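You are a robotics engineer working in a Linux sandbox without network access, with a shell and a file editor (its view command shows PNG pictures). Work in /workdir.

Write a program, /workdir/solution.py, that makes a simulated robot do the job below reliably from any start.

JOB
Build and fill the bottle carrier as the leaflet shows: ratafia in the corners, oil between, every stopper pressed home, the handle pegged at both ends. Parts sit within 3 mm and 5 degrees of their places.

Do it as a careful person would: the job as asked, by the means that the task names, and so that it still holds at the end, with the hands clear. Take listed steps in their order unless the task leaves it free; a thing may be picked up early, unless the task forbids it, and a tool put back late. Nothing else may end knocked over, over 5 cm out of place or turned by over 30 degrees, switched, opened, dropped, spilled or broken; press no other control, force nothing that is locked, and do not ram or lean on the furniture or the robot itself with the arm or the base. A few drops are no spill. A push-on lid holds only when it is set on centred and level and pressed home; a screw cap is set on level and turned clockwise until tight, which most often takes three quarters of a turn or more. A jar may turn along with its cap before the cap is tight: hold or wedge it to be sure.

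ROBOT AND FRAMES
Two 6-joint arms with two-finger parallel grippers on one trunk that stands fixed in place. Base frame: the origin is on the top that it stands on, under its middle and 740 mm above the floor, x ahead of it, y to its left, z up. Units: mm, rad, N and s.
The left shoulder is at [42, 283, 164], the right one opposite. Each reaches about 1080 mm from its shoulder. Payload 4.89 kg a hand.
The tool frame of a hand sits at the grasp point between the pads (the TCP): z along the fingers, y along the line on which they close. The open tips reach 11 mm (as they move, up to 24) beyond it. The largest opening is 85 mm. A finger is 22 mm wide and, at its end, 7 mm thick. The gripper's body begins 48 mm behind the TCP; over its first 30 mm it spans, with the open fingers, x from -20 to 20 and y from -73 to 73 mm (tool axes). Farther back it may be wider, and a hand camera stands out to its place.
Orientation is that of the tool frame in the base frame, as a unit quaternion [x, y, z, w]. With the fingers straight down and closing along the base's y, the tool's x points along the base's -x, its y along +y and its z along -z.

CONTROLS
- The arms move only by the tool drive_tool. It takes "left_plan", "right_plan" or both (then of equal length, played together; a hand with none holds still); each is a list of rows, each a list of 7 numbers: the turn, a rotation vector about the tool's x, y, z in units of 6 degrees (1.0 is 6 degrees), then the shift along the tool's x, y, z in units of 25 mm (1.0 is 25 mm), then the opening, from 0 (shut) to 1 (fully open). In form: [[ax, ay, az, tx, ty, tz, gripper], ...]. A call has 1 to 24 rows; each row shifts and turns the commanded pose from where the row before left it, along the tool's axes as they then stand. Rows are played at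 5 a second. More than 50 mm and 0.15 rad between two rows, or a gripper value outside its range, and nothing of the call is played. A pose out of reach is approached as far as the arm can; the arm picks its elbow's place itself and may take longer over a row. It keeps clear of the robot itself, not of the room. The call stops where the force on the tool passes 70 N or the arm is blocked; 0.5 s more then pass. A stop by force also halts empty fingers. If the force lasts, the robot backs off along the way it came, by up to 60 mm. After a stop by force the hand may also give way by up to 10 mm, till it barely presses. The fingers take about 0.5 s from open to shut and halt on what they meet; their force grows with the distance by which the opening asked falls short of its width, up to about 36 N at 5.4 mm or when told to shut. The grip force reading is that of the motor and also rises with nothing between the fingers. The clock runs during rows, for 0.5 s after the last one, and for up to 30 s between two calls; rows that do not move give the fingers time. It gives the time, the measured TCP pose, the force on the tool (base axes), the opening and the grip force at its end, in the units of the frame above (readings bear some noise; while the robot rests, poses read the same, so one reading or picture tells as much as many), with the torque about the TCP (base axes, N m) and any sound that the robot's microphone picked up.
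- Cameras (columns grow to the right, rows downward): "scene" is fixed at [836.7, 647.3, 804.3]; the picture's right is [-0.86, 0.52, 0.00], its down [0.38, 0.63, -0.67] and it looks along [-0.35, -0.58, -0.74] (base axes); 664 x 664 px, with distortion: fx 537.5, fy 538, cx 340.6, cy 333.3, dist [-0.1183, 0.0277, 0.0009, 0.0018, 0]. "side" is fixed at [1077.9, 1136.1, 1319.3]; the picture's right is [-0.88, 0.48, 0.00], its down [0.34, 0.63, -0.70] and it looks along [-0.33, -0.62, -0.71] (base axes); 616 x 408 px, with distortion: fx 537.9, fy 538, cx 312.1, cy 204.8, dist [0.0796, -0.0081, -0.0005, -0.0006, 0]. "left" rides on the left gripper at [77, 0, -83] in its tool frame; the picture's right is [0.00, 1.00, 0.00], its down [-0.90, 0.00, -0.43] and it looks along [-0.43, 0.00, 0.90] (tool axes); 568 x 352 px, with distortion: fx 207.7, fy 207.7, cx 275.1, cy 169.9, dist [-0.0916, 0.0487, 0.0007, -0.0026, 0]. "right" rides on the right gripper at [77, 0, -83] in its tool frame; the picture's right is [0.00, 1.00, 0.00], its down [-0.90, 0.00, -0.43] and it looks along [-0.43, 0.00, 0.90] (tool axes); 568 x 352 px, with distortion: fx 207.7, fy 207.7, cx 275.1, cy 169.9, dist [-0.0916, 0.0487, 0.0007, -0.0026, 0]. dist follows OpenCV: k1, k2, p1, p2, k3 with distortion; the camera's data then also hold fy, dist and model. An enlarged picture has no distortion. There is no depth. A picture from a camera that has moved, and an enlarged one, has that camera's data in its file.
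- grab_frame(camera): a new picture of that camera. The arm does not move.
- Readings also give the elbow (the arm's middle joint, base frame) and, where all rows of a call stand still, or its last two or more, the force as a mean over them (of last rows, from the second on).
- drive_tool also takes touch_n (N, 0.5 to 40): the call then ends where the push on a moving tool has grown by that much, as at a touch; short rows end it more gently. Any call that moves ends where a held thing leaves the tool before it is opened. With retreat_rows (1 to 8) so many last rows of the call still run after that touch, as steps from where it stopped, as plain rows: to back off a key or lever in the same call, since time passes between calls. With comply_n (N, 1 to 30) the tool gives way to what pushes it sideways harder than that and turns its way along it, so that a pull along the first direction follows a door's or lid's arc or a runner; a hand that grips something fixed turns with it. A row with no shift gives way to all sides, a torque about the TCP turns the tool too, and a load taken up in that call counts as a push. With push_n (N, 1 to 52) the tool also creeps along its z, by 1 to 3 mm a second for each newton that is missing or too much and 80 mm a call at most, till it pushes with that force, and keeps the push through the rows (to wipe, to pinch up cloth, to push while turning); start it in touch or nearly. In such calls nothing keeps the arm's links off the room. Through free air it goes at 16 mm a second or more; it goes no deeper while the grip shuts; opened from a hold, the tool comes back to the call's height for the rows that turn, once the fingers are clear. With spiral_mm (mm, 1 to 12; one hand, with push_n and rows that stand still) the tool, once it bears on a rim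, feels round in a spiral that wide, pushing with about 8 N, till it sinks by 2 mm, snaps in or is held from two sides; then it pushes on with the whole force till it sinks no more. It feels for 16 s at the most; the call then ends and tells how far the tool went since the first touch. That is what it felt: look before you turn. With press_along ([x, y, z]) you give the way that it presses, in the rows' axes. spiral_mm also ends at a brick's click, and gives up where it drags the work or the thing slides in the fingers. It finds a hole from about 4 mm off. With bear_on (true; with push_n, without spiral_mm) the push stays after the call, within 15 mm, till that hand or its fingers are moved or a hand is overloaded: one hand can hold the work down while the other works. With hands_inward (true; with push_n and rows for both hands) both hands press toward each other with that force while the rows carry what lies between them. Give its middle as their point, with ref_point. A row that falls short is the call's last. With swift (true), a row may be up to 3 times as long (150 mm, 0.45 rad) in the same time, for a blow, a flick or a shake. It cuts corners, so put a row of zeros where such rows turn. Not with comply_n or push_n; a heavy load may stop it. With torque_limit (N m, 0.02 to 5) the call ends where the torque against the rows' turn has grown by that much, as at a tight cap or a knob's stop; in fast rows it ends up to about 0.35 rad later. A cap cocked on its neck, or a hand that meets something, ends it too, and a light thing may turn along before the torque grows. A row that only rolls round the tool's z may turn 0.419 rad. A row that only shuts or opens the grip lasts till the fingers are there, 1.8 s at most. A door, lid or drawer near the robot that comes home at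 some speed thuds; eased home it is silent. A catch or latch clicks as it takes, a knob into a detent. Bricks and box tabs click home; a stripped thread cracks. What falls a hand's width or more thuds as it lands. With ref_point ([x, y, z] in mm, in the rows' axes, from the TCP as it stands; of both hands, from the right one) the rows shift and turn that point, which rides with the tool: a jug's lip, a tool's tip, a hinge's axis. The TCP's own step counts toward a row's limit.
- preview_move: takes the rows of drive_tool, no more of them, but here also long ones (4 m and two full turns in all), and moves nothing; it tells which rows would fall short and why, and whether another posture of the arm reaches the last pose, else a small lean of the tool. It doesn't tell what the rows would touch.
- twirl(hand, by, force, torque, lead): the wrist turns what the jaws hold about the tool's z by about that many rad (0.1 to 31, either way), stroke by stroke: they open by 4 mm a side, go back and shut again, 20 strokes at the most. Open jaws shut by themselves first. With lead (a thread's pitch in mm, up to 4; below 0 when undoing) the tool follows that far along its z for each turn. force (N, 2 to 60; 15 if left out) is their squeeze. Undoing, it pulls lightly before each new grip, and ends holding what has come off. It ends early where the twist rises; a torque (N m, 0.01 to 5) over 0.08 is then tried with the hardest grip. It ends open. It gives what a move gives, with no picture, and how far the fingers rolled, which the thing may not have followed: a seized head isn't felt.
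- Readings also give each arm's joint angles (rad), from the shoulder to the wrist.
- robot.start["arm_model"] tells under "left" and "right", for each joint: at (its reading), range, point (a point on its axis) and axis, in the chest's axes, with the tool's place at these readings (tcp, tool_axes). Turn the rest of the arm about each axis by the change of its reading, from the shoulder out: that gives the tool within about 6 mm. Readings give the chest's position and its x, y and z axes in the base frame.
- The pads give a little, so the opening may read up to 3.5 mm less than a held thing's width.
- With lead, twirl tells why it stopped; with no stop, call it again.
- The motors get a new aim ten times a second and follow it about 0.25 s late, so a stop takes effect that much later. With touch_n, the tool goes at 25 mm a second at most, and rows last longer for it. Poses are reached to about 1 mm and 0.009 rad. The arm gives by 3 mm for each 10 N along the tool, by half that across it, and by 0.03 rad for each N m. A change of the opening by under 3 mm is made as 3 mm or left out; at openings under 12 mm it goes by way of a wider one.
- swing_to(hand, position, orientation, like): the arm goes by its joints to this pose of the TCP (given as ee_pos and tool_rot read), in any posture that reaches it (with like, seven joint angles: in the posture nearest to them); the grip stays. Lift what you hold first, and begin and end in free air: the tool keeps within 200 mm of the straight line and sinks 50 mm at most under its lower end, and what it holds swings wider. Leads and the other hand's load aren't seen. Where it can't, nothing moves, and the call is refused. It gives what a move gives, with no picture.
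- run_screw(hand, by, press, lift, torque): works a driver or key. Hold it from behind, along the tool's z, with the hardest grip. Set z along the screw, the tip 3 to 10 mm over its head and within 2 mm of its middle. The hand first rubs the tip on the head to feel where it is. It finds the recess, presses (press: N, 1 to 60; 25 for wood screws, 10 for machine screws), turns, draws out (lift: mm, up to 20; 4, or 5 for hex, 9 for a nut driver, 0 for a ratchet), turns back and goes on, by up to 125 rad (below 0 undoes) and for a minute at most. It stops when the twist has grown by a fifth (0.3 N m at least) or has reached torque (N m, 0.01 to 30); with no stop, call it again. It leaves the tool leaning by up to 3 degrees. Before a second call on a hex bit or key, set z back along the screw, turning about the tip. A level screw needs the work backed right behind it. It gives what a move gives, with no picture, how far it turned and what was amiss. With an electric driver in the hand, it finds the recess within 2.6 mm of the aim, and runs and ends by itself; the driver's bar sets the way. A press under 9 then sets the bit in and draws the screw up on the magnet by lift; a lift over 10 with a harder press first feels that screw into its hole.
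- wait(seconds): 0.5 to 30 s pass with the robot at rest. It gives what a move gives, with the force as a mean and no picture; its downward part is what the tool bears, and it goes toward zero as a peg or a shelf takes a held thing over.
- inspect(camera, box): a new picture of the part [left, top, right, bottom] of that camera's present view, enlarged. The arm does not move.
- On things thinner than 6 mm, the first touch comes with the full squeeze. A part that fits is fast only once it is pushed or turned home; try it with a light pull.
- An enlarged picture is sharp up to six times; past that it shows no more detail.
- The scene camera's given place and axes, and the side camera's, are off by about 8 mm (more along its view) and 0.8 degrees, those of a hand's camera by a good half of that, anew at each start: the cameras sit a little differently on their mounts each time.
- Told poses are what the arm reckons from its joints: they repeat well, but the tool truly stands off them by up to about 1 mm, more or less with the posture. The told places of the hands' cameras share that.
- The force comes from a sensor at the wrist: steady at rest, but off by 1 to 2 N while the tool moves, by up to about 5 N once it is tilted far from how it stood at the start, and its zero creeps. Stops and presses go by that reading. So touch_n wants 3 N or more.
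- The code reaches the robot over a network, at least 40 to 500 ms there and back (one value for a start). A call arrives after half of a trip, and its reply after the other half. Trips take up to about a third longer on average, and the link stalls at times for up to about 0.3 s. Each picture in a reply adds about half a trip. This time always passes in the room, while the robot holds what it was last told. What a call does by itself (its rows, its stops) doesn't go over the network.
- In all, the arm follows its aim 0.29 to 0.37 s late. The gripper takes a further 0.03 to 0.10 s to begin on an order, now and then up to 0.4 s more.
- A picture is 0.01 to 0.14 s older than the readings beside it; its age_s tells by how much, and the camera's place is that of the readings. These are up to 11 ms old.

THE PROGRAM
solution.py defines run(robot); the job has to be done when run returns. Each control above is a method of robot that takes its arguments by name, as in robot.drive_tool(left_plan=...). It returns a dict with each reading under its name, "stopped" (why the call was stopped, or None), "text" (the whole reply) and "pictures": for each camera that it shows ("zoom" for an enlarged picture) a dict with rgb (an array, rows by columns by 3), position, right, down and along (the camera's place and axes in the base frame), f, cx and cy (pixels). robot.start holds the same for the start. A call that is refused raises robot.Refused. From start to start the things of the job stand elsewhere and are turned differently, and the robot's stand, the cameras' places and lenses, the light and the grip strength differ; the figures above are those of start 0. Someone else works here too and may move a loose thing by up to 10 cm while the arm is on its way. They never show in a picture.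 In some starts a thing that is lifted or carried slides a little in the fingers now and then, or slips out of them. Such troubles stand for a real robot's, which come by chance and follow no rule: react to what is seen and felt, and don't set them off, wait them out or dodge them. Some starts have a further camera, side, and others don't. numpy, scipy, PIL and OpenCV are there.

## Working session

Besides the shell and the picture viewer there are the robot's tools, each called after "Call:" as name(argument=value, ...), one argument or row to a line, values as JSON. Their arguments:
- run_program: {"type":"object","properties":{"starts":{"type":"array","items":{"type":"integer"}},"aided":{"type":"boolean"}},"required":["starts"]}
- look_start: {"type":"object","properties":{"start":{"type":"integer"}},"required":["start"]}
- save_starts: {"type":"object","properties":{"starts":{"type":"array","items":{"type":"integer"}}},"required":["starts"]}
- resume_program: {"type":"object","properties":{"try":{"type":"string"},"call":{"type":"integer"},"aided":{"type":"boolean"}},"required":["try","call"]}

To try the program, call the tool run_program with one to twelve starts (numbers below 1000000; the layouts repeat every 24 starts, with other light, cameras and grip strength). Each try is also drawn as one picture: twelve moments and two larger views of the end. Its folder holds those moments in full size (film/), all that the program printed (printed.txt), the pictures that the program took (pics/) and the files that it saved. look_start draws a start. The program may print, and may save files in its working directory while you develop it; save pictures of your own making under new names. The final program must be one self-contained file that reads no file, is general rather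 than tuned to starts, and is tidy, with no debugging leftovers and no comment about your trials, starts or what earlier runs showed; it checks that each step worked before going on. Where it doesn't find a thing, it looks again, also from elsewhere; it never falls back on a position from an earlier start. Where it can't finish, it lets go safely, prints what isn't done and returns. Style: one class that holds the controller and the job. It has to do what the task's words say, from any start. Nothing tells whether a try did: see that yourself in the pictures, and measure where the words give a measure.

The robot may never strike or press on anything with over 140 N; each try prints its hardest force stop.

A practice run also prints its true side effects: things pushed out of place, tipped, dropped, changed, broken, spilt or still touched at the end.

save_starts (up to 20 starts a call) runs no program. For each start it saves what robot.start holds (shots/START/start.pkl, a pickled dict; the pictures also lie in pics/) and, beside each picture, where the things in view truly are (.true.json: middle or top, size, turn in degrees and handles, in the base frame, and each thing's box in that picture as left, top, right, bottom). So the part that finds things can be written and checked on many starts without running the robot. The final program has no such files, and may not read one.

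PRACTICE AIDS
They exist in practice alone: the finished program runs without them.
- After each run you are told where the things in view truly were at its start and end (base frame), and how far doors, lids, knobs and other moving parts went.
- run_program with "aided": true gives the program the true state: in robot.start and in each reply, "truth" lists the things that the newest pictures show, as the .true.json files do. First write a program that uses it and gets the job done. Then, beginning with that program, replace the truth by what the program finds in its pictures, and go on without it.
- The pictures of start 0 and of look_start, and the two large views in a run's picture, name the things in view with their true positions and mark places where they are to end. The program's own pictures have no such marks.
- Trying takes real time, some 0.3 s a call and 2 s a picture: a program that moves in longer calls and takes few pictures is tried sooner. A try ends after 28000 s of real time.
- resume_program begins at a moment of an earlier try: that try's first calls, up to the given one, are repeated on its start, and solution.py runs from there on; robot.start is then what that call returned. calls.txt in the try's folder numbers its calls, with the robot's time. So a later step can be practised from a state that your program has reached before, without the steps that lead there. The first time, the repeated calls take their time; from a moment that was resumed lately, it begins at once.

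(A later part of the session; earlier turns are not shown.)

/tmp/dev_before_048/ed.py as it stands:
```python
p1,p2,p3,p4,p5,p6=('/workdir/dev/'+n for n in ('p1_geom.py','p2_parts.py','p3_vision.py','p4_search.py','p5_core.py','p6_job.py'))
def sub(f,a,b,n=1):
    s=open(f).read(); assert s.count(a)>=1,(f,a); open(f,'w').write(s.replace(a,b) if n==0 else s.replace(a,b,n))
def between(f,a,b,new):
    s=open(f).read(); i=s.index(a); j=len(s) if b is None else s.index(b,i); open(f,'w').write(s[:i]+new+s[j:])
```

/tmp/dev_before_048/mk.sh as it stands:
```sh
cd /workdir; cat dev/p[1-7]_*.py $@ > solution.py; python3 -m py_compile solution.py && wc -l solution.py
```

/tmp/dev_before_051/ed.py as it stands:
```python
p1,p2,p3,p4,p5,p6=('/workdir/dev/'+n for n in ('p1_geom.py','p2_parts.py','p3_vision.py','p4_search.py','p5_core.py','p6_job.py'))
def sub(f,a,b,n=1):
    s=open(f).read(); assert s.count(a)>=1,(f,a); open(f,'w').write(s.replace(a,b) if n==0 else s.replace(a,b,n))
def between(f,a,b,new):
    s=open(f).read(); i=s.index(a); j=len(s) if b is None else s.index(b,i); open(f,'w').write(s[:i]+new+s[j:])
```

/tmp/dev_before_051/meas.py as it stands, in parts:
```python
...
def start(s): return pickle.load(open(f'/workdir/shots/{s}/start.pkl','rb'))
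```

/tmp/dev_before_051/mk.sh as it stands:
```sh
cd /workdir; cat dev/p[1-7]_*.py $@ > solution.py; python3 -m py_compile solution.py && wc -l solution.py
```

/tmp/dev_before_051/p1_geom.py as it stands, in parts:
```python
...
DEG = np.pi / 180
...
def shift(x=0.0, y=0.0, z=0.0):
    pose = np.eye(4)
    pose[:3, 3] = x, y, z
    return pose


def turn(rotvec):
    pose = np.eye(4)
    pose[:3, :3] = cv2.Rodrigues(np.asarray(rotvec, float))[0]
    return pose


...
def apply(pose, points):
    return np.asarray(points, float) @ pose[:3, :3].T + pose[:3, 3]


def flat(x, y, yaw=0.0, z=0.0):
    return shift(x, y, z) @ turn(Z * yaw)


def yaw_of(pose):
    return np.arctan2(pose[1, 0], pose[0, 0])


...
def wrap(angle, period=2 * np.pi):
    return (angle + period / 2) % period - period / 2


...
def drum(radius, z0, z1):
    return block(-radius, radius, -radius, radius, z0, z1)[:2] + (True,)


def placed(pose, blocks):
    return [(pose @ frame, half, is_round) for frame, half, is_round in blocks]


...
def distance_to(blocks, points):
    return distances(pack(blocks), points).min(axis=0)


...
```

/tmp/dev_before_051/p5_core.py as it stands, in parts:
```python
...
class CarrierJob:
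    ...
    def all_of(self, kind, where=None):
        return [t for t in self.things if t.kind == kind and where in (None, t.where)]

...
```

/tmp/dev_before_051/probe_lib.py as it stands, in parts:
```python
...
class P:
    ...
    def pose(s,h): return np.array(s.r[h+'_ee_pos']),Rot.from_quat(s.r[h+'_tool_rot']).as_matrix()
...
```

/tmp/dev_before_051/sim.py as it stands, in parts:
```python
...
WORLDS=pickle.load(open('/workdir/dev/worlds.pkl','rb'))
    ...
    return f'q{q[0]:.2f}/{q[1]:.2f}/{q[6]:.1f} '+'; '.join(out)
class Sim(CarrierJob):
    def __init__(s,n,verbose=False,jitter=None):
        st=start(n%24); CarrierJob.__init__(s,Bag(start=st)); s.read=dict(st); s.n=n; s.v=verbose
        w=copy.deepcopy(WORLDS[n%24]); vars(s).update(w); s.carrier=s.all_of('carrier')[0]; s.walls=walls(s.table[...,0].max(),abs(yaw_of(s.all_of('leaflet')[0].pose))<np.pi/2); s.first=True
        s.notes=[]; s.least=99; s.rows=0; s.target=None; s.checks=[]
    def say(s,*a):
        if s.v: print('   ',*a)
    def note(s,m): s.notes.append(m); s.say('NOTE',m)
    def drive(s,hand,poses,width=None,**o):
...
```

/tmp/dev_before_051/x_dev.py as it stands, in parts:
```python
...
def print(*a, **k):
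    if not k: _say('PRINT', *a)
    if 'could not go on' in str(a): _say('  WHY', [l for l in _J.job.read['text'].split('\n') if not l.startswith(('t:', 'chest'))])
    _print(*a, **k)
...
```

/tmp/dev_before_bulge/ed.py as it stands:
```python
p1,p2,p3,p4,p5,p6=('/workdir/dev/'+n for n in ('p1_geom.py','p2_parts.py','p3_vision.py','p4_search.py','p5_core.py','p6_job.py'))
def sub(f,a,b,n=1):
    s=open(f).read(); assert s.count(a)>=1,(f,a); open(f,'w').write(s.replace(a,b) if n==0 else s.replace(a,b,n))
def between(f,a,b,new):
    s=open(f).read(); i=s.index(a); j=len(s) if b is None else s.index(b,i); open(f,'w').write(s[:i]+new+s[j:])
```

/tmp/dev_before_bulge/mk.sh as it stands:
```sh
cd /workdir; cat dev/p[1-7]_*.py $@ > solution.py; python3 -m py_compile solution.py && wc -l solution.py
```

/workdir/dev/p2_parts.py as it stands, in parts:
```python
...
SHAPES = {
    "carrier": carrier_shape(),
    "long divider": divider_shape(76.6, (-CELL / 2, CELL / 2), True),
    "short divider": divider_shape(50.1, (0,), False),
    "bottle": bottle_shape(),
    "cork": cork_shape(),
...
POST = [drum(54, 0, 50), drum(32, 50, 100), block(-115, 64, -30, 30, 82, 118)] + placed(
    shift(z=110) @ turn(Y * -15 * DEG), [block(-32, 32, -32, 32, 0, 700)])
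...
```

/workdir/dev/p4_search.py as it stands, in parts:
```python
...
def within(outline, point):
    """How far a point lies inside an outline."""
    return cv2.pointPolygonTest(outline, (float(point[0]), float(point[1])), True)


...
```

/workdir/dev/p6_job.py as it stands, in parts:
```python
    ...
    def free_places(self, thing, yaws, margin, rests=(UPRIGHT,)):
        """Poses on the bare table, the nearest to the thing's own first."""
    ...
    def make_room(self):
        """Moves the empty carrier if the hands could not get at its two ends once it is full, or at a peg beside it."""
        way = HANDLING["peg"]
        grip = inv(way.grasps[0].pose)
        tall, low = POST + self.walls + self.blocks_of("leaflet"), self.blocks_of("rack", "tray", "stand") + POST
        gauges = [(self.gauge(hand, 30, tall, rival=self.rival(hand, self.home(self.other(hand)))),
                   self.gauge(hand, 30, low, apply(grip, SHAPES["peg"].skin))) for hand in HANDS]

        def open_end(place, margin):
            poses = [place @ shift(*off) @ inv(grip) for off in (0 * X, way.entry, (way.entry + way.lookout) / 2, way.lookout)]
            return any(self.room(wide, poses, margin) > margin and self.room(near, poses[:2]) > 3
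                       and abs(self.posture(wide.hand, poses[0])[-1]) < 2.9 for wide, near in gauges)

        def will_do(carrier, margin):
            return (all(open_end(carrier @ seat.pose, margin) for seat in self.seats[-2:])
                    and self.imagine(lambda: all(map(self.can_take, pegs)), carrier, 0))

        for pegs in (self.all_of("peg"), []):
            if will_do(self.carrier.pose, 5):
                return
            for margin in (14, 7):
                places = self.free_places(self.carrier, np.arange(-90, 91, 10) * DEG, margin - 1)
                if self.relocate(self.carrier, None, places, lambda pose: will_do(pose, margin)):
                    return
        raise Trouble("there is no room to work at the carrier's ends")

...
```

```bash
cd /workdir; export OMP_NUM_THREADS=1 OPENBLAS_NUM_THREADS=1; python3 - <<'E'
exec(open('/workdir/dev/ed.py').read())
sub(p6,"""            for margin in (14, 7):
                places = self.free_places(self.carrier, np.arange(-90, 91, 10) * DEG, margin - 1)""","""            for margin in (14, 7, 3):
                places = self.free_places(self.carrier, np.arange(-90, 91, 10) * DEG, max(margin - 1, 6))""")
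E
cat > /tmp/t18.py <<'E'
import sys; sys.argv=['x']
exec(open('/workdir/dev/sim.py').read())
for n in range(24):
    j=Sim(n); L=j.all_of('leaflet')[0].pose; T=j.table[:,0]
    f=lambda k:' '.join('%4.0f,%4.0f'%tuple(t.pose[:2,3]-L[:2,3])+('/%3.0f'%(wrap(yaw_of(t.pose),np.pi)/DEG) if k in('carrier','handle','long divider') else '') for t in sorted(j.all_of(k),key=lambda t:t.pose[1,3]))
    print('%2d L %3.0f,%4.0f/%4.0f'%(n,L[0,3],L[1,3],yaw_of(L)/DEG),'T %3.0f'%(T[:,0].max()),'|C',f('carrier'),'|H',f('handle'),'|D',f('long divider'),'|K %4.0f,%4.0f'%tuple(np.mean([t.pose[:2,3]-L[:2,3] for t in j.all_of('cork')],0)),'|P',f('peg'),'|B',f('bottle'))
E
python3 /tmp/t18.py
```

```text
 0 L 278,  88/   7 T 708 |C  178, -57/ 80 |H  133, 354/  2 |D   86,-266/ 71 |K  112, 181 |P  361, -72  283,  38 |B  260,-393  317,-317  308,-204  246, 134  321, 148  218, 249
 1 L 278,-110/  -3 T 708 |C  137,  41/  6 |H  196, 467/  7 |D  105,-195/ 73 |K  145, 226 |P  392,  43  340, 197 |B  264,-272  264,-180  141, -70  248, 185  349, 255  276, 344
 2 L 271, -98/   6 T 702 |C  176,   7/ 39 |H  180, 377/ -3 |D   85,-247/-84 |K  118, 215 |P  325,  29  389,  44 |B  135,-378  319,-253  241,-149  257, 156  234, 255  318, 264
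 3 L 297, -60/   7 T 702 |C  141,  98/-87 |H  167, 535/ -2 |D   67,-124/ 83 |K   60, 304 |P  317,  95  262, 161 |B  235,-230  222,-140  287, -33  200, 281  313, 306  183, 408
 4 L 304,   5/  -4 T 708 |C  133, -57/ 67 |H  116, 360/ -3 |D    7,-325/-64 |K  101, 194 |P  294,-129  281,  33 |B  255,-409  301,-298  266,-226  295, 114  200, 121  230, 241
 5 L 292, -52/   7 T 702 |C  173,  22/-88 |H  209, 419/-19 |D   71,-188/-89 |K   96, 261 |P  327, -37  294, 116 |B  316,-353  226,-184  307,-145  361,  53  320, 226  208, 267
 6 L 275, -53/   6 T 708 |C  198,  -1/ 87 |H  142, 416/-27 |D   66,-198/ 75 |K  154, 214 |P  366,-132  293,  52 |B  290,-313  345,-225  255,-153  245, 151  337, 161  247, 221
 7 L 273,-100/   0 T 654 |C  146, 102/ 88 |H  235, 480/-34 |D   44, -79/ 82 |K   43, 306 |P  248,   3  327, 104 |B  126,-259  245,-164  218, -62  178, 277  326, 293  191, 350
 8 L 280, -55/  -7 T 708 |C  202,  47/ 73 |H  182, 469/-16 |D   71,-180/-84 |K  107, 313 |P  344,  -7  360, 131 |B  287,-271  366,-130  292,-115  213, 233  202, 301  305, 335
 9 L 309,-107/   1 T 702 |C  120,  54/ 80 |H  119, 475/  5 |D   82,-153/-82 |K   73, 297 |P  341,  69  307, 164 |B  285,-271  304,-174  263,-104  184, 213  277, 348  164, 356
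10 L 302,  16/  -4 T 708 |C  167, -21/ 87 |H   27, 301/ -0 |D   45,-234/ 89 |K   76, 184 |P  315,  -1  286, 128 |B  126,-351  323,-178  229,-177  194, 149  291, 263  190, 267
11 L 282, -36/   9 T 708 |C  150,  11/-86 |H   82, 424/  2 |D   66,-234/-86 |K   98, 206 |P  380,  -1  375, 117 |B  219,-298  327,-211  363, -62  245, 180  337, 188  229, 256
12 L 289,  -8/  -2 T 708 |C  161,  46/-71 |H  130, 449/ 12 |D   76,-163/-86 |K   67, 255 |P  369,   7  316,  73 |B  170,-271  222,-178  318,-104  190, 221  360, 241  221, 353
13 L 282, -59/   5 T 708 |C  131,  97/-83 |H   53, 498/ 27 |D   76,-113/ 61 |K  101, 300 |P  318, 106  254, 131 |B  288,-240  298,-142  265, -42  219, 256  318, 343  252, 395
14 L 304, -21/   0 T 708 |C  160,  -0/ 86 |H  253, 400/ -3 |D   34,-254/-86 |K   73, 252 |P  265, -19  261, 102 |B  200,-322  307,-239  293,-157  348,  70  307, 252  189, 280
15 L 395, 125/-174 T 738 |C -204,-124/-90 |H -117,-523/-16 |D  -63,  94/-72 |K  -75,-327 |P -308,-245 -317, -75 |B -253,-363 -373,-307 -226,-264 -253,  22 -332,  58 -228, 212
16 L 294, -52/  -1 T 708 |C  151, 115/-87 |H  188, 524/ 12 |D  100,-153/ 69 |K   36, 325 |P  276,  43  302, 107 |B  318,-155  230, -39  360, -24  192, 279  349, 321  257, 387
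17 L 267, -75/   0 T 654 |C  113,  57/-78 |H  103, 466/ 10 |D   61,-203/-74 |K   45, 318 |P  246,  27  271, 185 |B  223,-226  329,-166  290, -83  164, 228  327, 254  204, 350
18 L 302, -71/   4 T 702 |C  145, -57/ 87 |H  208, 330/ -4 |D   35,-318/ 83 |K   80, 163 |P  283,-172  262,  -9 |B  289,-394  252,-234  349,-106  333,  69  185,  90  217, 216
19 L 295,-111/   1 T 708 |C  136,   9/ 64 |H  201, 429/-16 |D  109,-216/-82 |K   81, 244 |P  367, -10  268,  -6 |B  256,-339  328,-247  282,-162  208, 177  286, 202  190, 299
20 L 284,  59/   3 T 702 |C  147, -79/ 71 |H  221, 316/-20 |D   95,-290/-83 |K  109, 131 |P  263, -94  356, -27 |B  157,-401  320,-286  291,-193  206,  87  288, 139  202, 164
21 L 307,  65/   3 T 702 |C  163,-112/ 85 |H  156, 260/ 14 |D  -45,-325/-80 |K   83,  92 |P  302,-181  310, -92 |B  161,-497  325,-276  214,-271  180,  55  335, 107  180, 123
22 L 306,  64/  -3 T 702 |C  122,-109/-88 |H  211, 290/ 14 |D  -11,-308/ 82 |K   86, 100 |P  285,-204  222,-139 |B  243,-498  307,-362  207,-256  183,  36  260,  61  198, 154
23 L 285,  28/   1 T 708 |C  167, -60/-89 |H  238, 324/-28 |D   40,-308/ 85 |K   93, 136 |P  372,-110  299, -88 |B  315,-428  293,-320  254,-224  272,  73  196,  88  240, 177
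```

```bash
cd /workdir; sh dev/mk.sh dev/x_dev.py
```

```text
2144 solution.py
```

Call:
run_program(
  starts=[168,169,170,185,183,175,187,188],
)

```text
start 168: the program ran to its end; ended at 1237 s after 522 calls; force stops 0; side effects: none; picture: runs/053_start168/film.png
truly, at the start (base frame, mm): wooden bottle carrier middle [457.0, 30.0, 29.0], turned 80.0 degrees; long divider middle [364.0, -179.0, 37.0], turned 71.0 degrees; short divider middle [448.0, -209.0, 37.0], turned 71.0 degrees; short divider middle [406.0, -194.0, 37.0], turned 71.0 degrees; small ratafia bottle middle [586.0, -118.0, 63.0], turned 41.0 degrees; small oil bottle middle [594.0, -231.0, 63.0], turned 72.0 degrees; small ratafia bottle middle [538.0, -306.0, 63.0], turned 177.0 degrees; small ratafia bottle middle [525.0, 221.0, 63.0], turned 115.0 degrees; small oil bottle middle [497.0, 336.0, 63.0], turned -22.0 degrees; small ratafia bottle middle [600.0, 235.0, 63.0], turned 90.0 degrees; carrier handle middle [412.0, 441.0, 100.0], turned -178.0 degrees; handle peg middle [640.0, 25.0, 9.0], turned -91.0 degrees; handle peg middle [565.0, 114.0, 9.0], turned 103.0 degrees; cork stopper middle [418.0, 221.0, 21.0], turned 94.0 degrees; cork stopper middle [415.0, 269.0, 21.0], turned 94.0 degrees; cork stopper middle [412.0, 317.0, 21.0], turned 94.0 degrees
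truly, at the end (base frame, mm): wooden bottle carrier middle [437.0, 11.0, 29.0], turned 120.0 degrees; long divider middle [437.0, 11.0, 31.0], turned 119.0 degrees; short divider middle [423.0, 34.0, 31.0], turned 29.0 degrees; short divider middle [450.0, -12.0, 31.0], turned 30.0 degrees; small ratafia bottle middle [434.0, 71.0, 69.0], turned 40.0 degrees; small oil bottle middle [414.0, -3.0, 69.0], turned 102.0 degrees; small ratafia bottle middle [387.0, 45.0, 69.0], turned -151.0 degrees; small ratafia bottle middle [487.0, -22.0, 69.0], turned 56.0 degrees; small oil bottle middle [460.0, 23.0, 69.0], turned 67.0 degrees; small ratafia bottle middle [440.0, -48.0, 69.0], turned 29.0 degrees; carrier handle middle [437.0, 11.0, 100.0], turned -60.0 degrees; handle peg middle [387.0, 98.0, 35.0], turned 120.0 degrees; handle peg middle [487.0, -76.0, 35.0], turned -60.0 degrees; cork stopper middle [460.0, 23.0, 132.0], turned 94.0 degrees; cork stopper middle [434.0, 71.0, 132.0], turned -27.0 degrees; cork stopper middle [487.0, -22.0, 132.0], turned -57.0 degrees
The carrier is built and filled.

start 169: the program ran to its end; ended at 1409 s after 599 calls; force stops 0; side effects: none; picture: runs/053_start169/film.png
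truly, at the start (base frame, mm): wooden bottle carrier middle [416.0, -70.0, 29.0], turned 6.0 degrees; long divider middle [383.0, -306.0, 37.0], turned 73.0 degrees; short divider middle [469.0, -332.0, 37.0], turned 73.0 degrees; short divider middle [426.0, -319.0, 37.0], turned 73.0 degrees; small ratafia bottle middle [419.0, -180.0, 63.0], turned 90.0 degrees; small oil bottle middle [542.0, -291.0, 63.0], turned 114.0 degrees; small ratafia bottle middle [541.0, -382.0, 63.0], turned -135.0 degrees; small ratafia bottle middle [527.0, 74.0, 63.0], turned 106.0 degrees; small oil bottle middle [554.0, 233.0, 63.0], turned 118.0 degrees; small ratafia bottle middle [627.0, 144.0, 63.0], turned 111.0 degrees; carrier handle middle [474.0, 356.0, 100.0], turned -173.0 degrees; handle peg middle [665.0, -59.0, 9.0], turned -60.0 degrees; handle peg middle [612.0, 77.0, 9.0], turned 55.0 degrees; cork stopper middle [457.0, 73.0, 21.0], turned 101.0 degrees; cork stopper middle [447.0, 120.0, 21.0], turned 101.0 degrees; cork stopper middle [438.0, 167.0, 21.0], turned 101.0 degrees
truly, at the end (base frame, mm): wooden bottle carrier middle [532.0, -69.0, 29.0], turned 36.0 degrees; long divider middle [531.0, -69.0, 31.0], turned -144.0 degrees; short divider middle [510.0, -85.0, 31.0], turned 126.0 degrees; short divider middle [553.0, -53.0, 31.0], turned 126.0 degrees; small ratafia bottle middle [559.0, -17.0, 69.0], turned 97.0 degrees; small oil bottle middle [547.0, -91.0, 69.0], turned 122.0 degrees; small ratafia bottle middle [505.0, -123.0, 69.0], turned -159.0 degrees; small ratafia bottle middle [473.0, -80.0, 69.0], turned 143.0 degrees; small oil bottle middle [516.0, -48.0, 69.0], turned 93.0 degrees; small ratafia bottle middle [590.0, -59.0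, 69.0], turned 56.0 degrees; carrier handle middle [531.0, -69.0, 100.0], turned -144.0 degrees; handle peg middle [450.0, -129.0, 35.0], turned -144.0 degrees; handle peg middle [613.0, -10.0, 35.0], turned 36.0 degrees; cork stopper middle [590.0, -59.0, 132.0], turned 107.0 degrees; cork stopper middle [559.0, -17.0, 132.0], turned 137.0 degrees; cork stopper middle [516.0, -48.0, 132.0], turned 137.0 degrees
The carrier is built and filled.

start 170: the program ran to its end; ended at 1312 s after 533 calls; force stops 0; side effects: none; picture: runs/053_start170/film.png
truly, at the start (base frame, mm): wooden bottle carrier middle [448.0, -91.0, 29.0], turned -141.0 degrees; long divider middle [356.0, -345.0, 37.0], turned 96.0 degrees; short divider middle [446.0, -335.0, 37.0], turned 96.0 degrees; short divider middle [401.0, -340.0, 37.0], turned 96.0 degrees; small ratafia bottle middle [513.0, -247.0, 63.0], turned 60.0 degrees; small oil bottle middle [590.0, -350.0, 63.0], turned 50.0 degrees; small ratafia bottle middle [407.0, -476.0, 63.0], turned 111.0 degrees; small ratafia bottle middle [529.0, 58.0, 63.0], turned 81.0 degrees; small oil bottle middle [507.0, 157.0, 63.0], turned 111.0 degrees; small ratafia bottle middle [591.0, 167.0, 63.0], turned 111.0 degrees; carrier handle middle [453.0, 279.0, 100.0], turned 177.0 degrees; handle peg middle [602.0, -78.0, 9.0], turned 116.0 degrees; handle peg middle [663.0, -65.0, 9.0], turned 99.0 degrees; cork stopper middle [391.0, 64.0, 21.0], turned 63.0 degrees; cork stopper middle [413.0, 107.0, 21.0], turned 63.0 degrees; cork stopper middle [435.0, 149.0, 21.0], turned 63.0 degrees
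truly, at the end (base frame, mm): wooden bottle carrier middle [469.0, -69.0, 29.0], turned -121.0 degrees; long divider middle [469.0, -69.0, 31.0], turned -121.0 degrees; short divider middle [483.0, -46.0, 31.0], turned -31.0 degrees; short divider middle [456.0, -92.0, 31.0], turned -31.0 degrees; small ratafia bottle middle [474.0, -9.0, 69.0], turned 89.0 degrees; small oil bottle middle [492.0, -83.0, 69.0], turned -38.0 degrees; small ratafia bottle middle [465.0, -129.0, 69.0], turned -69.0 degrees; small ratafia bottle middle [419.0, -101.0, 69.0], turned 77.0 degrees; small oil bottle middle [447.0, -55.0, 69.0], turned 111.0 degrees; small ratafia bottle middle [520.0, -36.0, 69.0], turned 79.0 degrees; carrier handle middle [469.0, -69.0, 100.0], turned 59.0 degrees; handle peg middle [418.0, -155.0, 35.0], turned -121.0 degrees; handle peg middle [520.0, 16.0, 35.0], turned 59.0 degrees; cork stopper middle [465.0, -129.0, 132.0], turned 28.0 degrees; cork stopper middle [419.0, -101.0, 132.0], turned 2.0 degrees; cork stopper middle [492.0, -83.0, 132.0], turned 3.0 degrees
Trouble: the bottle slipped out of the fingers
The carrier is built and filled.

start 185: the program ran to its end; ended at 1116 s after 504 calls; force stops 0; side effects: none; picture: runs/053_start185/film.png
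truly, at the start (base frame, mm): wooden bottle carrier middle [381.0, -17.0, 29.0], turned 102.0 degrees; long divider middle [329.0, -278.0, 37.0], turned 106.0 degrees; short divider middle [415.0, -253.0, 37.0], turned 106.0 degrees; short divider middle [372.0, -266.0, 37.0], turned 106.0 degrees; small ratafia bottle middle [558.0, -157.0, 63.0], turned 88.0 degrees; small oil bottle middle [596.0, -241.0, 63.0], turned 53.0 degrees; small ratafia bottle middle [491.0, -301.0, 63.0], turned 81.0 degrees; small ratafia bottle middle [431.0, 153.0, 63.0], turned 117.0 degrees; small oil bottle middle [471.0, 276.0, 63.0], turned 119.0 degrees; small ratafia bottle middle [595.0, 179.0, 63.0], turned 93.0 degrees; carrier handle middle [370.0, 392.0, 100.0], turned -170.0 degrees; handle peg middle [516.0, -37.0, 9.0], turned -107.0 degrees; handle peg middle [549.0, 113.0, 9.0], turned -174.0 degrees; cork stopper middle [310.0, 190.0, 21.0], turned 61.0 degrees; cork stopper middle [333.0, 232.0, 21.0], turned 61.0 degrees; cork stopper middle [356.0, 274.0, 21.0], turned 61.0 degrees
truly, at the end (base frame, mm): wooden bottle carrier middle [361.0, 23.0, 29.0], turned 102.0 degrees; long divider middle [361.0, 23.0, 31.0], turned -78.0 degrees; short divider middle [367.0, -3.0, 31.0], turned 12.0 degrees; short divider middle [355.0, 49.0, 31.0], turned -168.0 degrees; small ratafia bottle middle [347.0, -34.0, 69.0], turned 70.0 degrees; small oil bottle middle [387.0, 29.0, 69.0], turned 65.0 degrees; small ratafia bottle middle [397.0, -23.0, 69.0], turned 120.0 degrees; small ratafia bottle middle [374.0, 81.0, 69.0], turned 159.0 degrees; small oil bottle middle [336.0, 18.0, 69.0], turned 69.0 degrees; small ratafia bottle middle [324.0, 70.0, 69.0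], turned 45.0 degrees; carrier handle middle [361.0, 23.0, 100.0], turned 102.0 degrees; handle peg middle [340.0, 121.0, 35.0], turned 102.0 degrees; handle peg middle [382.0, -75.0, 35.0], turned -78.0 degrees; cork stopper middle [397.0, -23.0, 132.0], turned 73.0 degrees; cork stopper middle [347.0, -34.0, 132.0], turned -17.0 degrees; cork stopper middle [336.0, 18.0, 132.0], turned 14.0 degrees
The carrier is built and filled.

start 183: the program ran to its end; ended at 1371 s after 595 calls; force stops 0; side effects: none; picture: runs/053_start183/film.png
truly, at the start (base frame, mm): wooden bottle carrier middle [190.0, 0.0, 29.0], turned -90.0 degrees; long divider middle [331.0, 218.0, 37.0], turned -72.0 degrees; short divider middle [245.0, 191.0, 37.0], turned -72.0 degrees; short divider middle [288.0, 205.0, 37.0], turned -72.0 degrees; small ratafia bottle middle [62.0, 181.0, 63.0], turned -112.0 degrees; small oil bottle middle [141.0, 147.0, 63.0], turned -22.0 degrees; small ratafia bottle middle [167.0, 336.0, 63.0], turned -52.0 degrees; small ratafia bottle middle [168.0, -140.0, 63.0], turned -97.0 degrees; small oil bottle middle [142.0, -238.0, 63.0], turned -36.0 degrees; small ratafia bottle middle [21.0, -182.0, 63.0], turned -86.0 degrees; carrier handle middle [277.0, -398.0, 100.0], turned -16.0 degrees; handle peg middle [71.0, 58.0, 9.0], turned -55.0 degrees; handle peg middle [91.0, -111.0, 9.0], turned -119.0 degrees; cork stopper middle [315.0, -149.0, 21.0], turned -112.0 degrees; cork stopper middle [297.0, -194.0, 21.0], turned -112.0 degrees; cork stopper middle [279.0, -238.0, 21.0], turned -112.0 degrees
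truly, at the end (base frame, mm): wooden bottle carrier middle [217.0, 1.0, 29.0], turned -88.0 degrees; long divider middle [217.0, 1.0, 31.0], turned -88.0 degrees; short divider middle [218.0, -26.0, 31.0], turned 2.0 degrees; short divider middle [216.0, 28.0, 31.0], turned 2.0 degrees; small ratafia bottle middle [242.0, 56.0, 69.0], turned -50.0 degrees; small oil bottle middle [191.0, 1.0, 69.0], turned -21.0 degrees; small ratafia bottle middle [245.0, -51.0, 69.0], turned 10.0 degrees; small ratafia bottle middle [189.0, 54.0, 69.0], turned -66.0 degrees; small oil bottle middle [245.0, 1.0, 69.0], turned 175.0 degrees; small ratafia bottle middle [191.0, -53.0, 69.0], turned -84.0 degrees; carrier handle middle [217.0, 1.0, 100.0], turned -88.0 degrees; handle peg middle [220.0, -99.0, 35.0], turned -88.0 degrees; handle peg middle [214.0, 101.0, 35.0], turned 91.0 degrees; cork stopper middle [245.0, -51.0, 132.0], turned -81.0 degrees; cork stopper middle [242.0, 56.0, 132.0], turned -110.0 degrees; cork stopper middle [245.0, 1.0, 132.0], turned -110.0 degrees
The carrier is built and filled.

start 175: the program ran to its end; ended at 1033 s after 473 calls; force stops 0; side effects: none; picture: runs/053_start175/film.png
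truly, at the start (base frame, mm): wooden bottle carrier middle [420.0, 2.0, 29.0], turned 88.0 degrees; long divider middle [317.0, -179.0, 37.0], turned 82.0 degrees; short divider middle [406.0, -192.0, 37.0], turned 82.0 degrees; short divider middle [361.0, -186.0, 37.0], turned 82.0 degrees; small ratafia bottle middle [491.0, -163.0, 63.0], turned 72.0 degrees; small oil bottle middle [517.0, -265.0, 63.0], turned -166.0 degrees; small ratafia bottle middle [399.0, -360.0, 63.0], turned 88.0 degrees; small ratafia bottle middle [452.0, 177.0, 63.0], turned 106.0 degrees; small oil bottle middle [465.0, 250.0, 63.0], turned 109.0 degrees; small ratafia bottle middle [599.0, 193.0, 63.0], turned 91.0 degrees; carrier handle middle [509.0, 380.0, 100.0], turned 146.0 degrees; handle peg middle [520.0, -87.0, 9.0], turned -76.0 degrees; handle peg middle [605.0, -6.0, 9.0], turned 115.0 degrees; cork stopper middle [333.0, 155.0, 21.0], turned 81.0 degrees; cork stopper middle [341.0, 202.0, 21.0], turned 81.0 degrees; cork stopper middle [348.0, 249.0, 21.0], turned 81.0 degrees
truly, at the end (base frame, mm): wooden bottle carrier middle [420.0, 3.0, 29.0], turned 89.0 degrees; long divider middle [420.0, 3.0, 31.0], turned 89.0 degrees; short divider middle [420.0, 30.0, 31.0], turned -1.0 degrees; short divider middle [419.0, -24.0, 31.0], turned -1.0 degrees; small ratafia bottle middle [392.0, -50.0, 69.0], turned 100.0 degrees; small oil bottle middle [446.0, 3.0, 69.0], turned -137.0 degrees; small ratafia bottle middle [445.0, -52.0, 69.0], turned -124.0 degrees; small ratafia bottle middle [448.0, 57.0, 69.0], turned 105.0 degrees; small oil bottle middle [394.0, 3.0, 69.0], turned 78.0 degrees; small ratafia bottle middle [395.0, 56.0, 69.0], turned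 30.0 degrees; carrier handle middle [420.0, 3.0, 100.0], turned 89.0 degrees; handle peg middle [418.0, -98.0, 35.0], turned -91.0 degrees; handle peg middle [421.0, 103.0, 35.0], turned 89.0 degrees; cork stopper middle [448.0, 57.0, 132.0], turned 49.0 degrees; cork stopper middle [395.0, 56.0, 132.0], turned -10.0 degrees; cork stopper middle [446.0, 3.0, 132.0], turned 139.0 degrees
The carrier is built and filled.

start 187: the program ran to its end; ended at 1214 s after 496 calls; force stops 0; side effects: none; picture: runs/053_start187/film.png
truly, at the start (base frame, mm): wooden bottle carrier middle [431.0, -102.0, 29.0], turned 64.0 degrees; long divider middle [403.0, -327.0, 37.0], turned 97.0 degrees; short divider middle [493.0, -316.0, 37.0], turned 97.0 degrees; short divider middle [448.0, -321.0, 37.0], turned 97.0 degrees; small ratafia bottle middle [577.0, -272.0, 63.0], turned 30.0 degrees; small oil bottle middle [622.0, -358.0, 63.0], turned -3.0 degrees; small ratafia bottle middle [549.0, -448.0, 63.0], turned 72.0 degrees; small ratafia bottle middle [504.0, 66.0, 63.0], turned 108.0 degrees; small oil bottle middle [485.0, 188.0, 63.0], turned -7.0 degrees; small ratafia bottle middle [581.0, 91.0, 63.0], turned 111.0 degrees; carrier handle middle [496.0, 319.0, 100.0], turned 163.0 degrees; handle peg middle [561.0, -128.0, 9.0], turned 79.0 degrees; handle peg middle [661.0, -132.0, 9.0], turned 87.0 degrees; cork stopper middle [394.0, 84.0, 21.0], turned 83.0 degrees; cork stopper middle [400.0, 132.0, 21.0], turned 83.0 degrees; cork stopper middle [405.0, 179.0, 21.0], turned 83.0 degrees
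truly, at the end (base frame, mm): wooden bottle carrier middle [392.0, -55.0, 29.0], turned 104.0 degrees; long divider middle [392.0, -55.0, 31.0], turned -76.0 degrees; short divider middle [398.0, -81.0, 31.0], turned -166.0 degrees; short divider middle [386.0, -29.0, 31.0], turned -166.0 degrees; small ratafia bottle middle [378.0, -113.0, 69.0], turned 105.0 degrees; small oil bottle middle [418.0, -50.0, 69.0], turned -110.0 degrees; small ratafia bottle middle [429.0, -101.0, 69.0], turned -95.0 degrees; small ratafia bottle middle [404.0, 3.0, 69.0], turned 153.0 degrees; small oil bottle middle [367.0, -61.0, 69.0], turned -52.0 degrees; small ratafia bottle middle [354.0, -9.0, 69.0], turned 95.0 degrees; carrier handle middle [392.0, -55.0, 100.0], turned 104.0 degrees; handle peg middle [415.0, -152.0, 35.0], turned -76.0 degrees; handle peg middle [368.0, 41.0, 35.0], turned 104.0 degrees; cork stopper middle [378.0, -113.0, 132.0], turned 7.0 degrees; cork stopper middle [354.0, -9.0, 132.0], turned 7.0 degrees; cork stopper middle [367.0, -61.0, 132.0], turned 8.0 degrees
The carrier is built and filled.

start 188: the program ran to its end; ended at 1249 s after 536 calls; force stops 0; side effects: none; picture: runs/053_start188/film.png
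truly, at the start (base frame, mm): wooden bottle carrier middle [432.0, -19.0, 29.0], turned 71.0 degrees; long divider middle [380.0, -231.0, 37.0], turned 97.0 degrees; short divider middle [470.0, -220.0, 37.0], turned 97.0 degrees; short divider middle [425.0, -226.0, 37.0], turned 97.0 degrees; small ratafia bottle middle [577.0, -134.0, 63.0], turned 72.0 degrees; small oil bottle middle [605.0, -227.0, 63.0], turned 63.0 degrees; small ratafia bottle middle [443.0, -342.0, 63.0], turned 112.0 degrees; small ratafia bottle middle [491.0, 147.0, 63.0], turned 41.0 degrees; small oil bottle middle [486.0, 224.0, 63.0], turned 11.0 degrees; small ratafia bottle middle [573.0, 199.0, 63.0], turned 135.0 degrees; carrier handle middle [506.0, 377.0, 100.0], turned 160.0 degrees; handle peg middle [547.0, -44.0, 9.0], turned 84.0 degrees; handle peg middle [639.0, 23.0, 9.0], turned 78.0 degrees; cork stopper middle [420.0, 144.0, 21.0], turned 92.0 degrees; cork stopper middle [418.0, 192.0, 21.0], turned 92.0 degrees; cork stopper middle [416.0, 240.0, 21.0], turned 92.0 degrees
truly, at the end (base frame, mm): wooden bottle carrier middle [432.0, -18.0, 29.0], turned 90.0 degrees; long divider middle [432.0, -17.0, 31.0], turned 90.0 degrees; short divider middle [432.0, -44.0, 31.0], turned -180.0 degrees; short divider middle [432.0, 9.0, 31.0], turned -180.0 degrees; small ratafia bottle middle [406.0, -70.0, 69.0], turned 102.0 degrees; small oil bottle middle [405.0, -18.0, 69.0], turned 94.0 degrees; small ratafia bottle middle [404.0, 35.0, 69.0], turned 172.0 degrees; small ratafia bottle middle [459.0, 35.0, 69.0], turned -19.0 degrees; small oil bottle middle [458.0, -18.0, 69.0], turned -19.0 degrees; small ratafia bottle middle [460.0, -70.0, 69.0],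 turned 106.0 degrees; carrier handle middle [432.0, -18.0, 100.0], turned -90.0 degrees; handle peg middle [433.0, -117.0, 35.0], turned -90.0 degrees; handle peg middle [432.0, 82.0, 35.0], turned 90.0 degrees; cork stopper middle [459.0, 35.0, 132.0], turned 63.0 degrees; cork stopper middle [404.0, 35.0, 132.0], turned 63.0 degrees; cork stopper middle [405.0, -18.0, 132.0], turned 93.0 degrees
The carrier is built and filled.
```

```bash
cd /workdir; cat /tmp/a3.py; python3 /tmp/a3.py 053; for r in runs/053_*; do echo $r $(grep -E "fit[0-9]+ (handle|long divider|short divider) " $r/log.txt | grep -B0 -E "." | awk '{for(i=1;i<=NF;i++) if($i=="sh") printf "%s:%s/%s ", substr($4,1,2), $(i+1), $(i+3)}'); done
```

```text
exec(open('/workdir/dev/lib.py').read())
for run in sorted(glob.glob('/workdir/runs/%s_*'%sys.argv[1])):
    D=dev(run.split('/')[-1]); c=None; out=[]
    for f in D['fits']:
        if f['kind']=='carrier' and not np.any(f['pivot']): c=f['pose']
        if f['kind']=='other' and f['span'][0]==5:
            p=apply(inv(c),f['pose'][:3,3]); cell=np.array([round(p[0]/53)*53,26.5*np.sign(p[1])]); g=apply(inv(c),f['guess'][:3,3])
            out.append('(%+.0f,%+.0f): %+.1f %+.1f [%+.1f %+.1f]'%(*np.sign(cell),*(p[:2]-cell),*(g[:2]-cell)))
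    print(run[-7:],' '.join(out))
runs/053_start168 lo:0.80/230 sh:0.95/130 sh:0.78/184 ha:0.95/118
runs/053_start169 lo:0.93/326 sh:0.98/137 sh:0.93/189 ha:0.97/189
runs/053_start170 lo:0.93/267 sh:0.98/240 sh:0.95/133 ha:0.95/174
runs/053_start175 lo:0.93/268 sh:1.00/138 sh:1.00/141 ha:0.86/155
runs/053_start183 lo:0.97/279 sh:0.99/137 sh:0.99/138 ha:0.89/112
runs/053_start185 lo:0.95/275 sh:0.99/138 sh:0.97/140 ha:0.93/167
runs/053_start187 lo:0.78/312 sh:0.78/181 sh:0.86/204 ha:0.96/174
runs/053_start188 lo:0.98/273 sh:1.00/237 sh:0.99/242 ha:0.92/116Traceback (most recent call last):
  File "/tmp/a3.py", line 7, in <module>
    p=apply(inv(c),f['pose'][:3,3]); cell=np.array([round(p[0]/53)*53,26.5*np.sign(p[1])]); g=apply(inv(c),f['guess'][:3,3])
            ~~~^^^
  File "/workdir/dev/p1_geom.py", line 44, in inv
    back[:3, :3] = pose[:3, :3].T
                   ~~~~^^^^^^^^
TypeError: 'NoneType' object is not subscriptable
```

View /workdir/runs/053_start183/film.png

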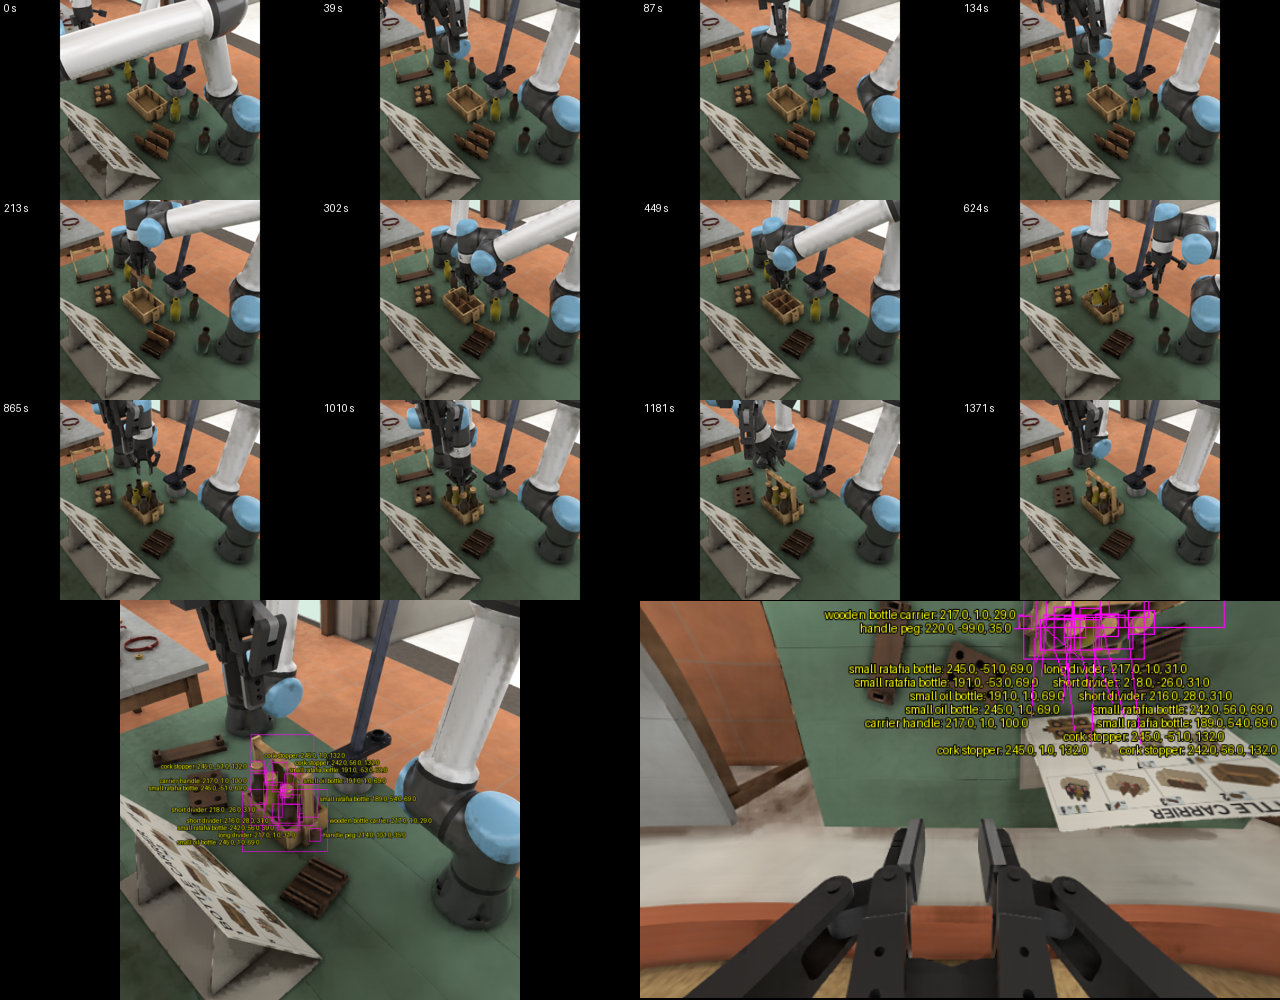

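```bash
cd /workdir; export OMP_NUM_THREADS=1 OPENBLAS_NUM_THREADS=1; cp -r dev /tmp/dev_053; sed -n 80,100p dev/sim.py; python3 - <<'E'
s=open('/workdir/dev/sim.py').read()
s=s.replace("class Sim(CarrierJob):",'''def synthetic(n):
    r=np.random.default_rng(n); normal=[k for k in range(24) if k!=15]
    while True:
        a,b=(15,15) if n%8==7 else r.choice(normal,2)
        w=copy.deepcopy(WORLDS[a]); wb=WORLDS[b]; of=lambda w,*k:[t for t in w['things'] if t.kind in k]
        L=of(w,'leaflet')[0]; Lb=of(wb,'leaflet')[0].pose
        d=shift(Lb[0,3]-L.pose[0,3],r.uniform(-20,20))
        L.pose=shift(r.uniform(-4,4),r.uniform(-10,10))@Lb@turn(Z*r.uniform(-2,2)*DEG); w['table']=wb['table']
        if a==15: d=shift(r.uniform(-10,20),r.uniform(-60,60)); L.pose=shift(r.uniform(0,10),r.uniform(-200,0))@L.pose
        done=placed(L.pose,SHAPES['leaflet'].blocks)+POST+[bb for y in (-420,420) for bb in placed(flat(60,y),[drum(85,0,200)])]
        groups=[of(w,'carrier'),of(w,'rack','long divider','short divider'),of(w,'tray','cork'),of(w,'stand','handle')]+[[t] for t in of(w,'bottle')+of(w,'peg')]
        for g in groups:
            c=np.mean([t.pose[:3,3] for t in g],0)*[1,1,0]
            for _ in range(60):
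                m=d@shift(*r.uniform(-22,22,2))@shift(*c)@turn(Z*r.uniform(-1,1)*(180 if g[0].kind=='peg' and r.random()<.3 else 14)*DEG)@shift(*-c)
                pts=np.vstack([apply(m@t.pose,SHAPES[t.kind].skin) for t in g])
                if distance_to(done,pts).min()>(22 if g[0].kind in('peg','bottle') else 12) and min(within(w['table'],p) for p in pts[::7])>15: break
            else: break
            for t in g: t.pose=m@t.pose; done=done+placed(t.pose,SHAPES[t.kind].blocks)
        else: return w,b
class Sim(CarrierJob):''')
s=s.replace("""        st=start(n%24); CarrierJob.__init__(s,Bag(start=st)); s.read=dict(st); s.n=n; s.v=verbose
        w=copy.deepcopy(WORLDS[n%24]); vars(s)""","""        w,k=(copy.deepcopy(WORLDS[n]),n) if n<24 else synthetic(n)
        st=start(k); CarrierJob.__init__(s,Bag(start=st)); s.read=dict(st); s.n=n; s.v=verbose
        vars(s)""")
open('/workdir/dev/sim.py','w').write(s)
E
(nohup python3 dev/sim.py $(seq 24 63) > /tmp/sim_syn.txt 2>&1 &); sleep 240; cat /tmp/sim_syn.txt | cut -c1-250
```

```text
        return s
def _one(n): Sim(n,'v' in sys.argv).play()
if __name__=='__main__' and sys.argv[0].endswith('sim.py'):
    ns=[int(a) for a in sys.argv[1:] if a.isdigit()] or list(range(24))
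    import multiprocessing as mp
    cv2.setNumThreads(1)
    with mp.Pool(2) as p: p.map(_one,ns,1)
24 ok least 10 rows 2745 cpu 70 ['moved peg 0mm -90deg']
25 ok least 2 rows 2682 cpu 71 ['moved peg 40mm -60deg']
26 ok least 8 rows 2728 cpu 74 ['moved carrier 0mm 20deg', 'moved peg 20mm -30deg']
27 ok least 3 rows 2391 cpu 78 []
29 ok least 4 rows 2625 cpu 77 ['moved carrier 0mm 10deg']
```

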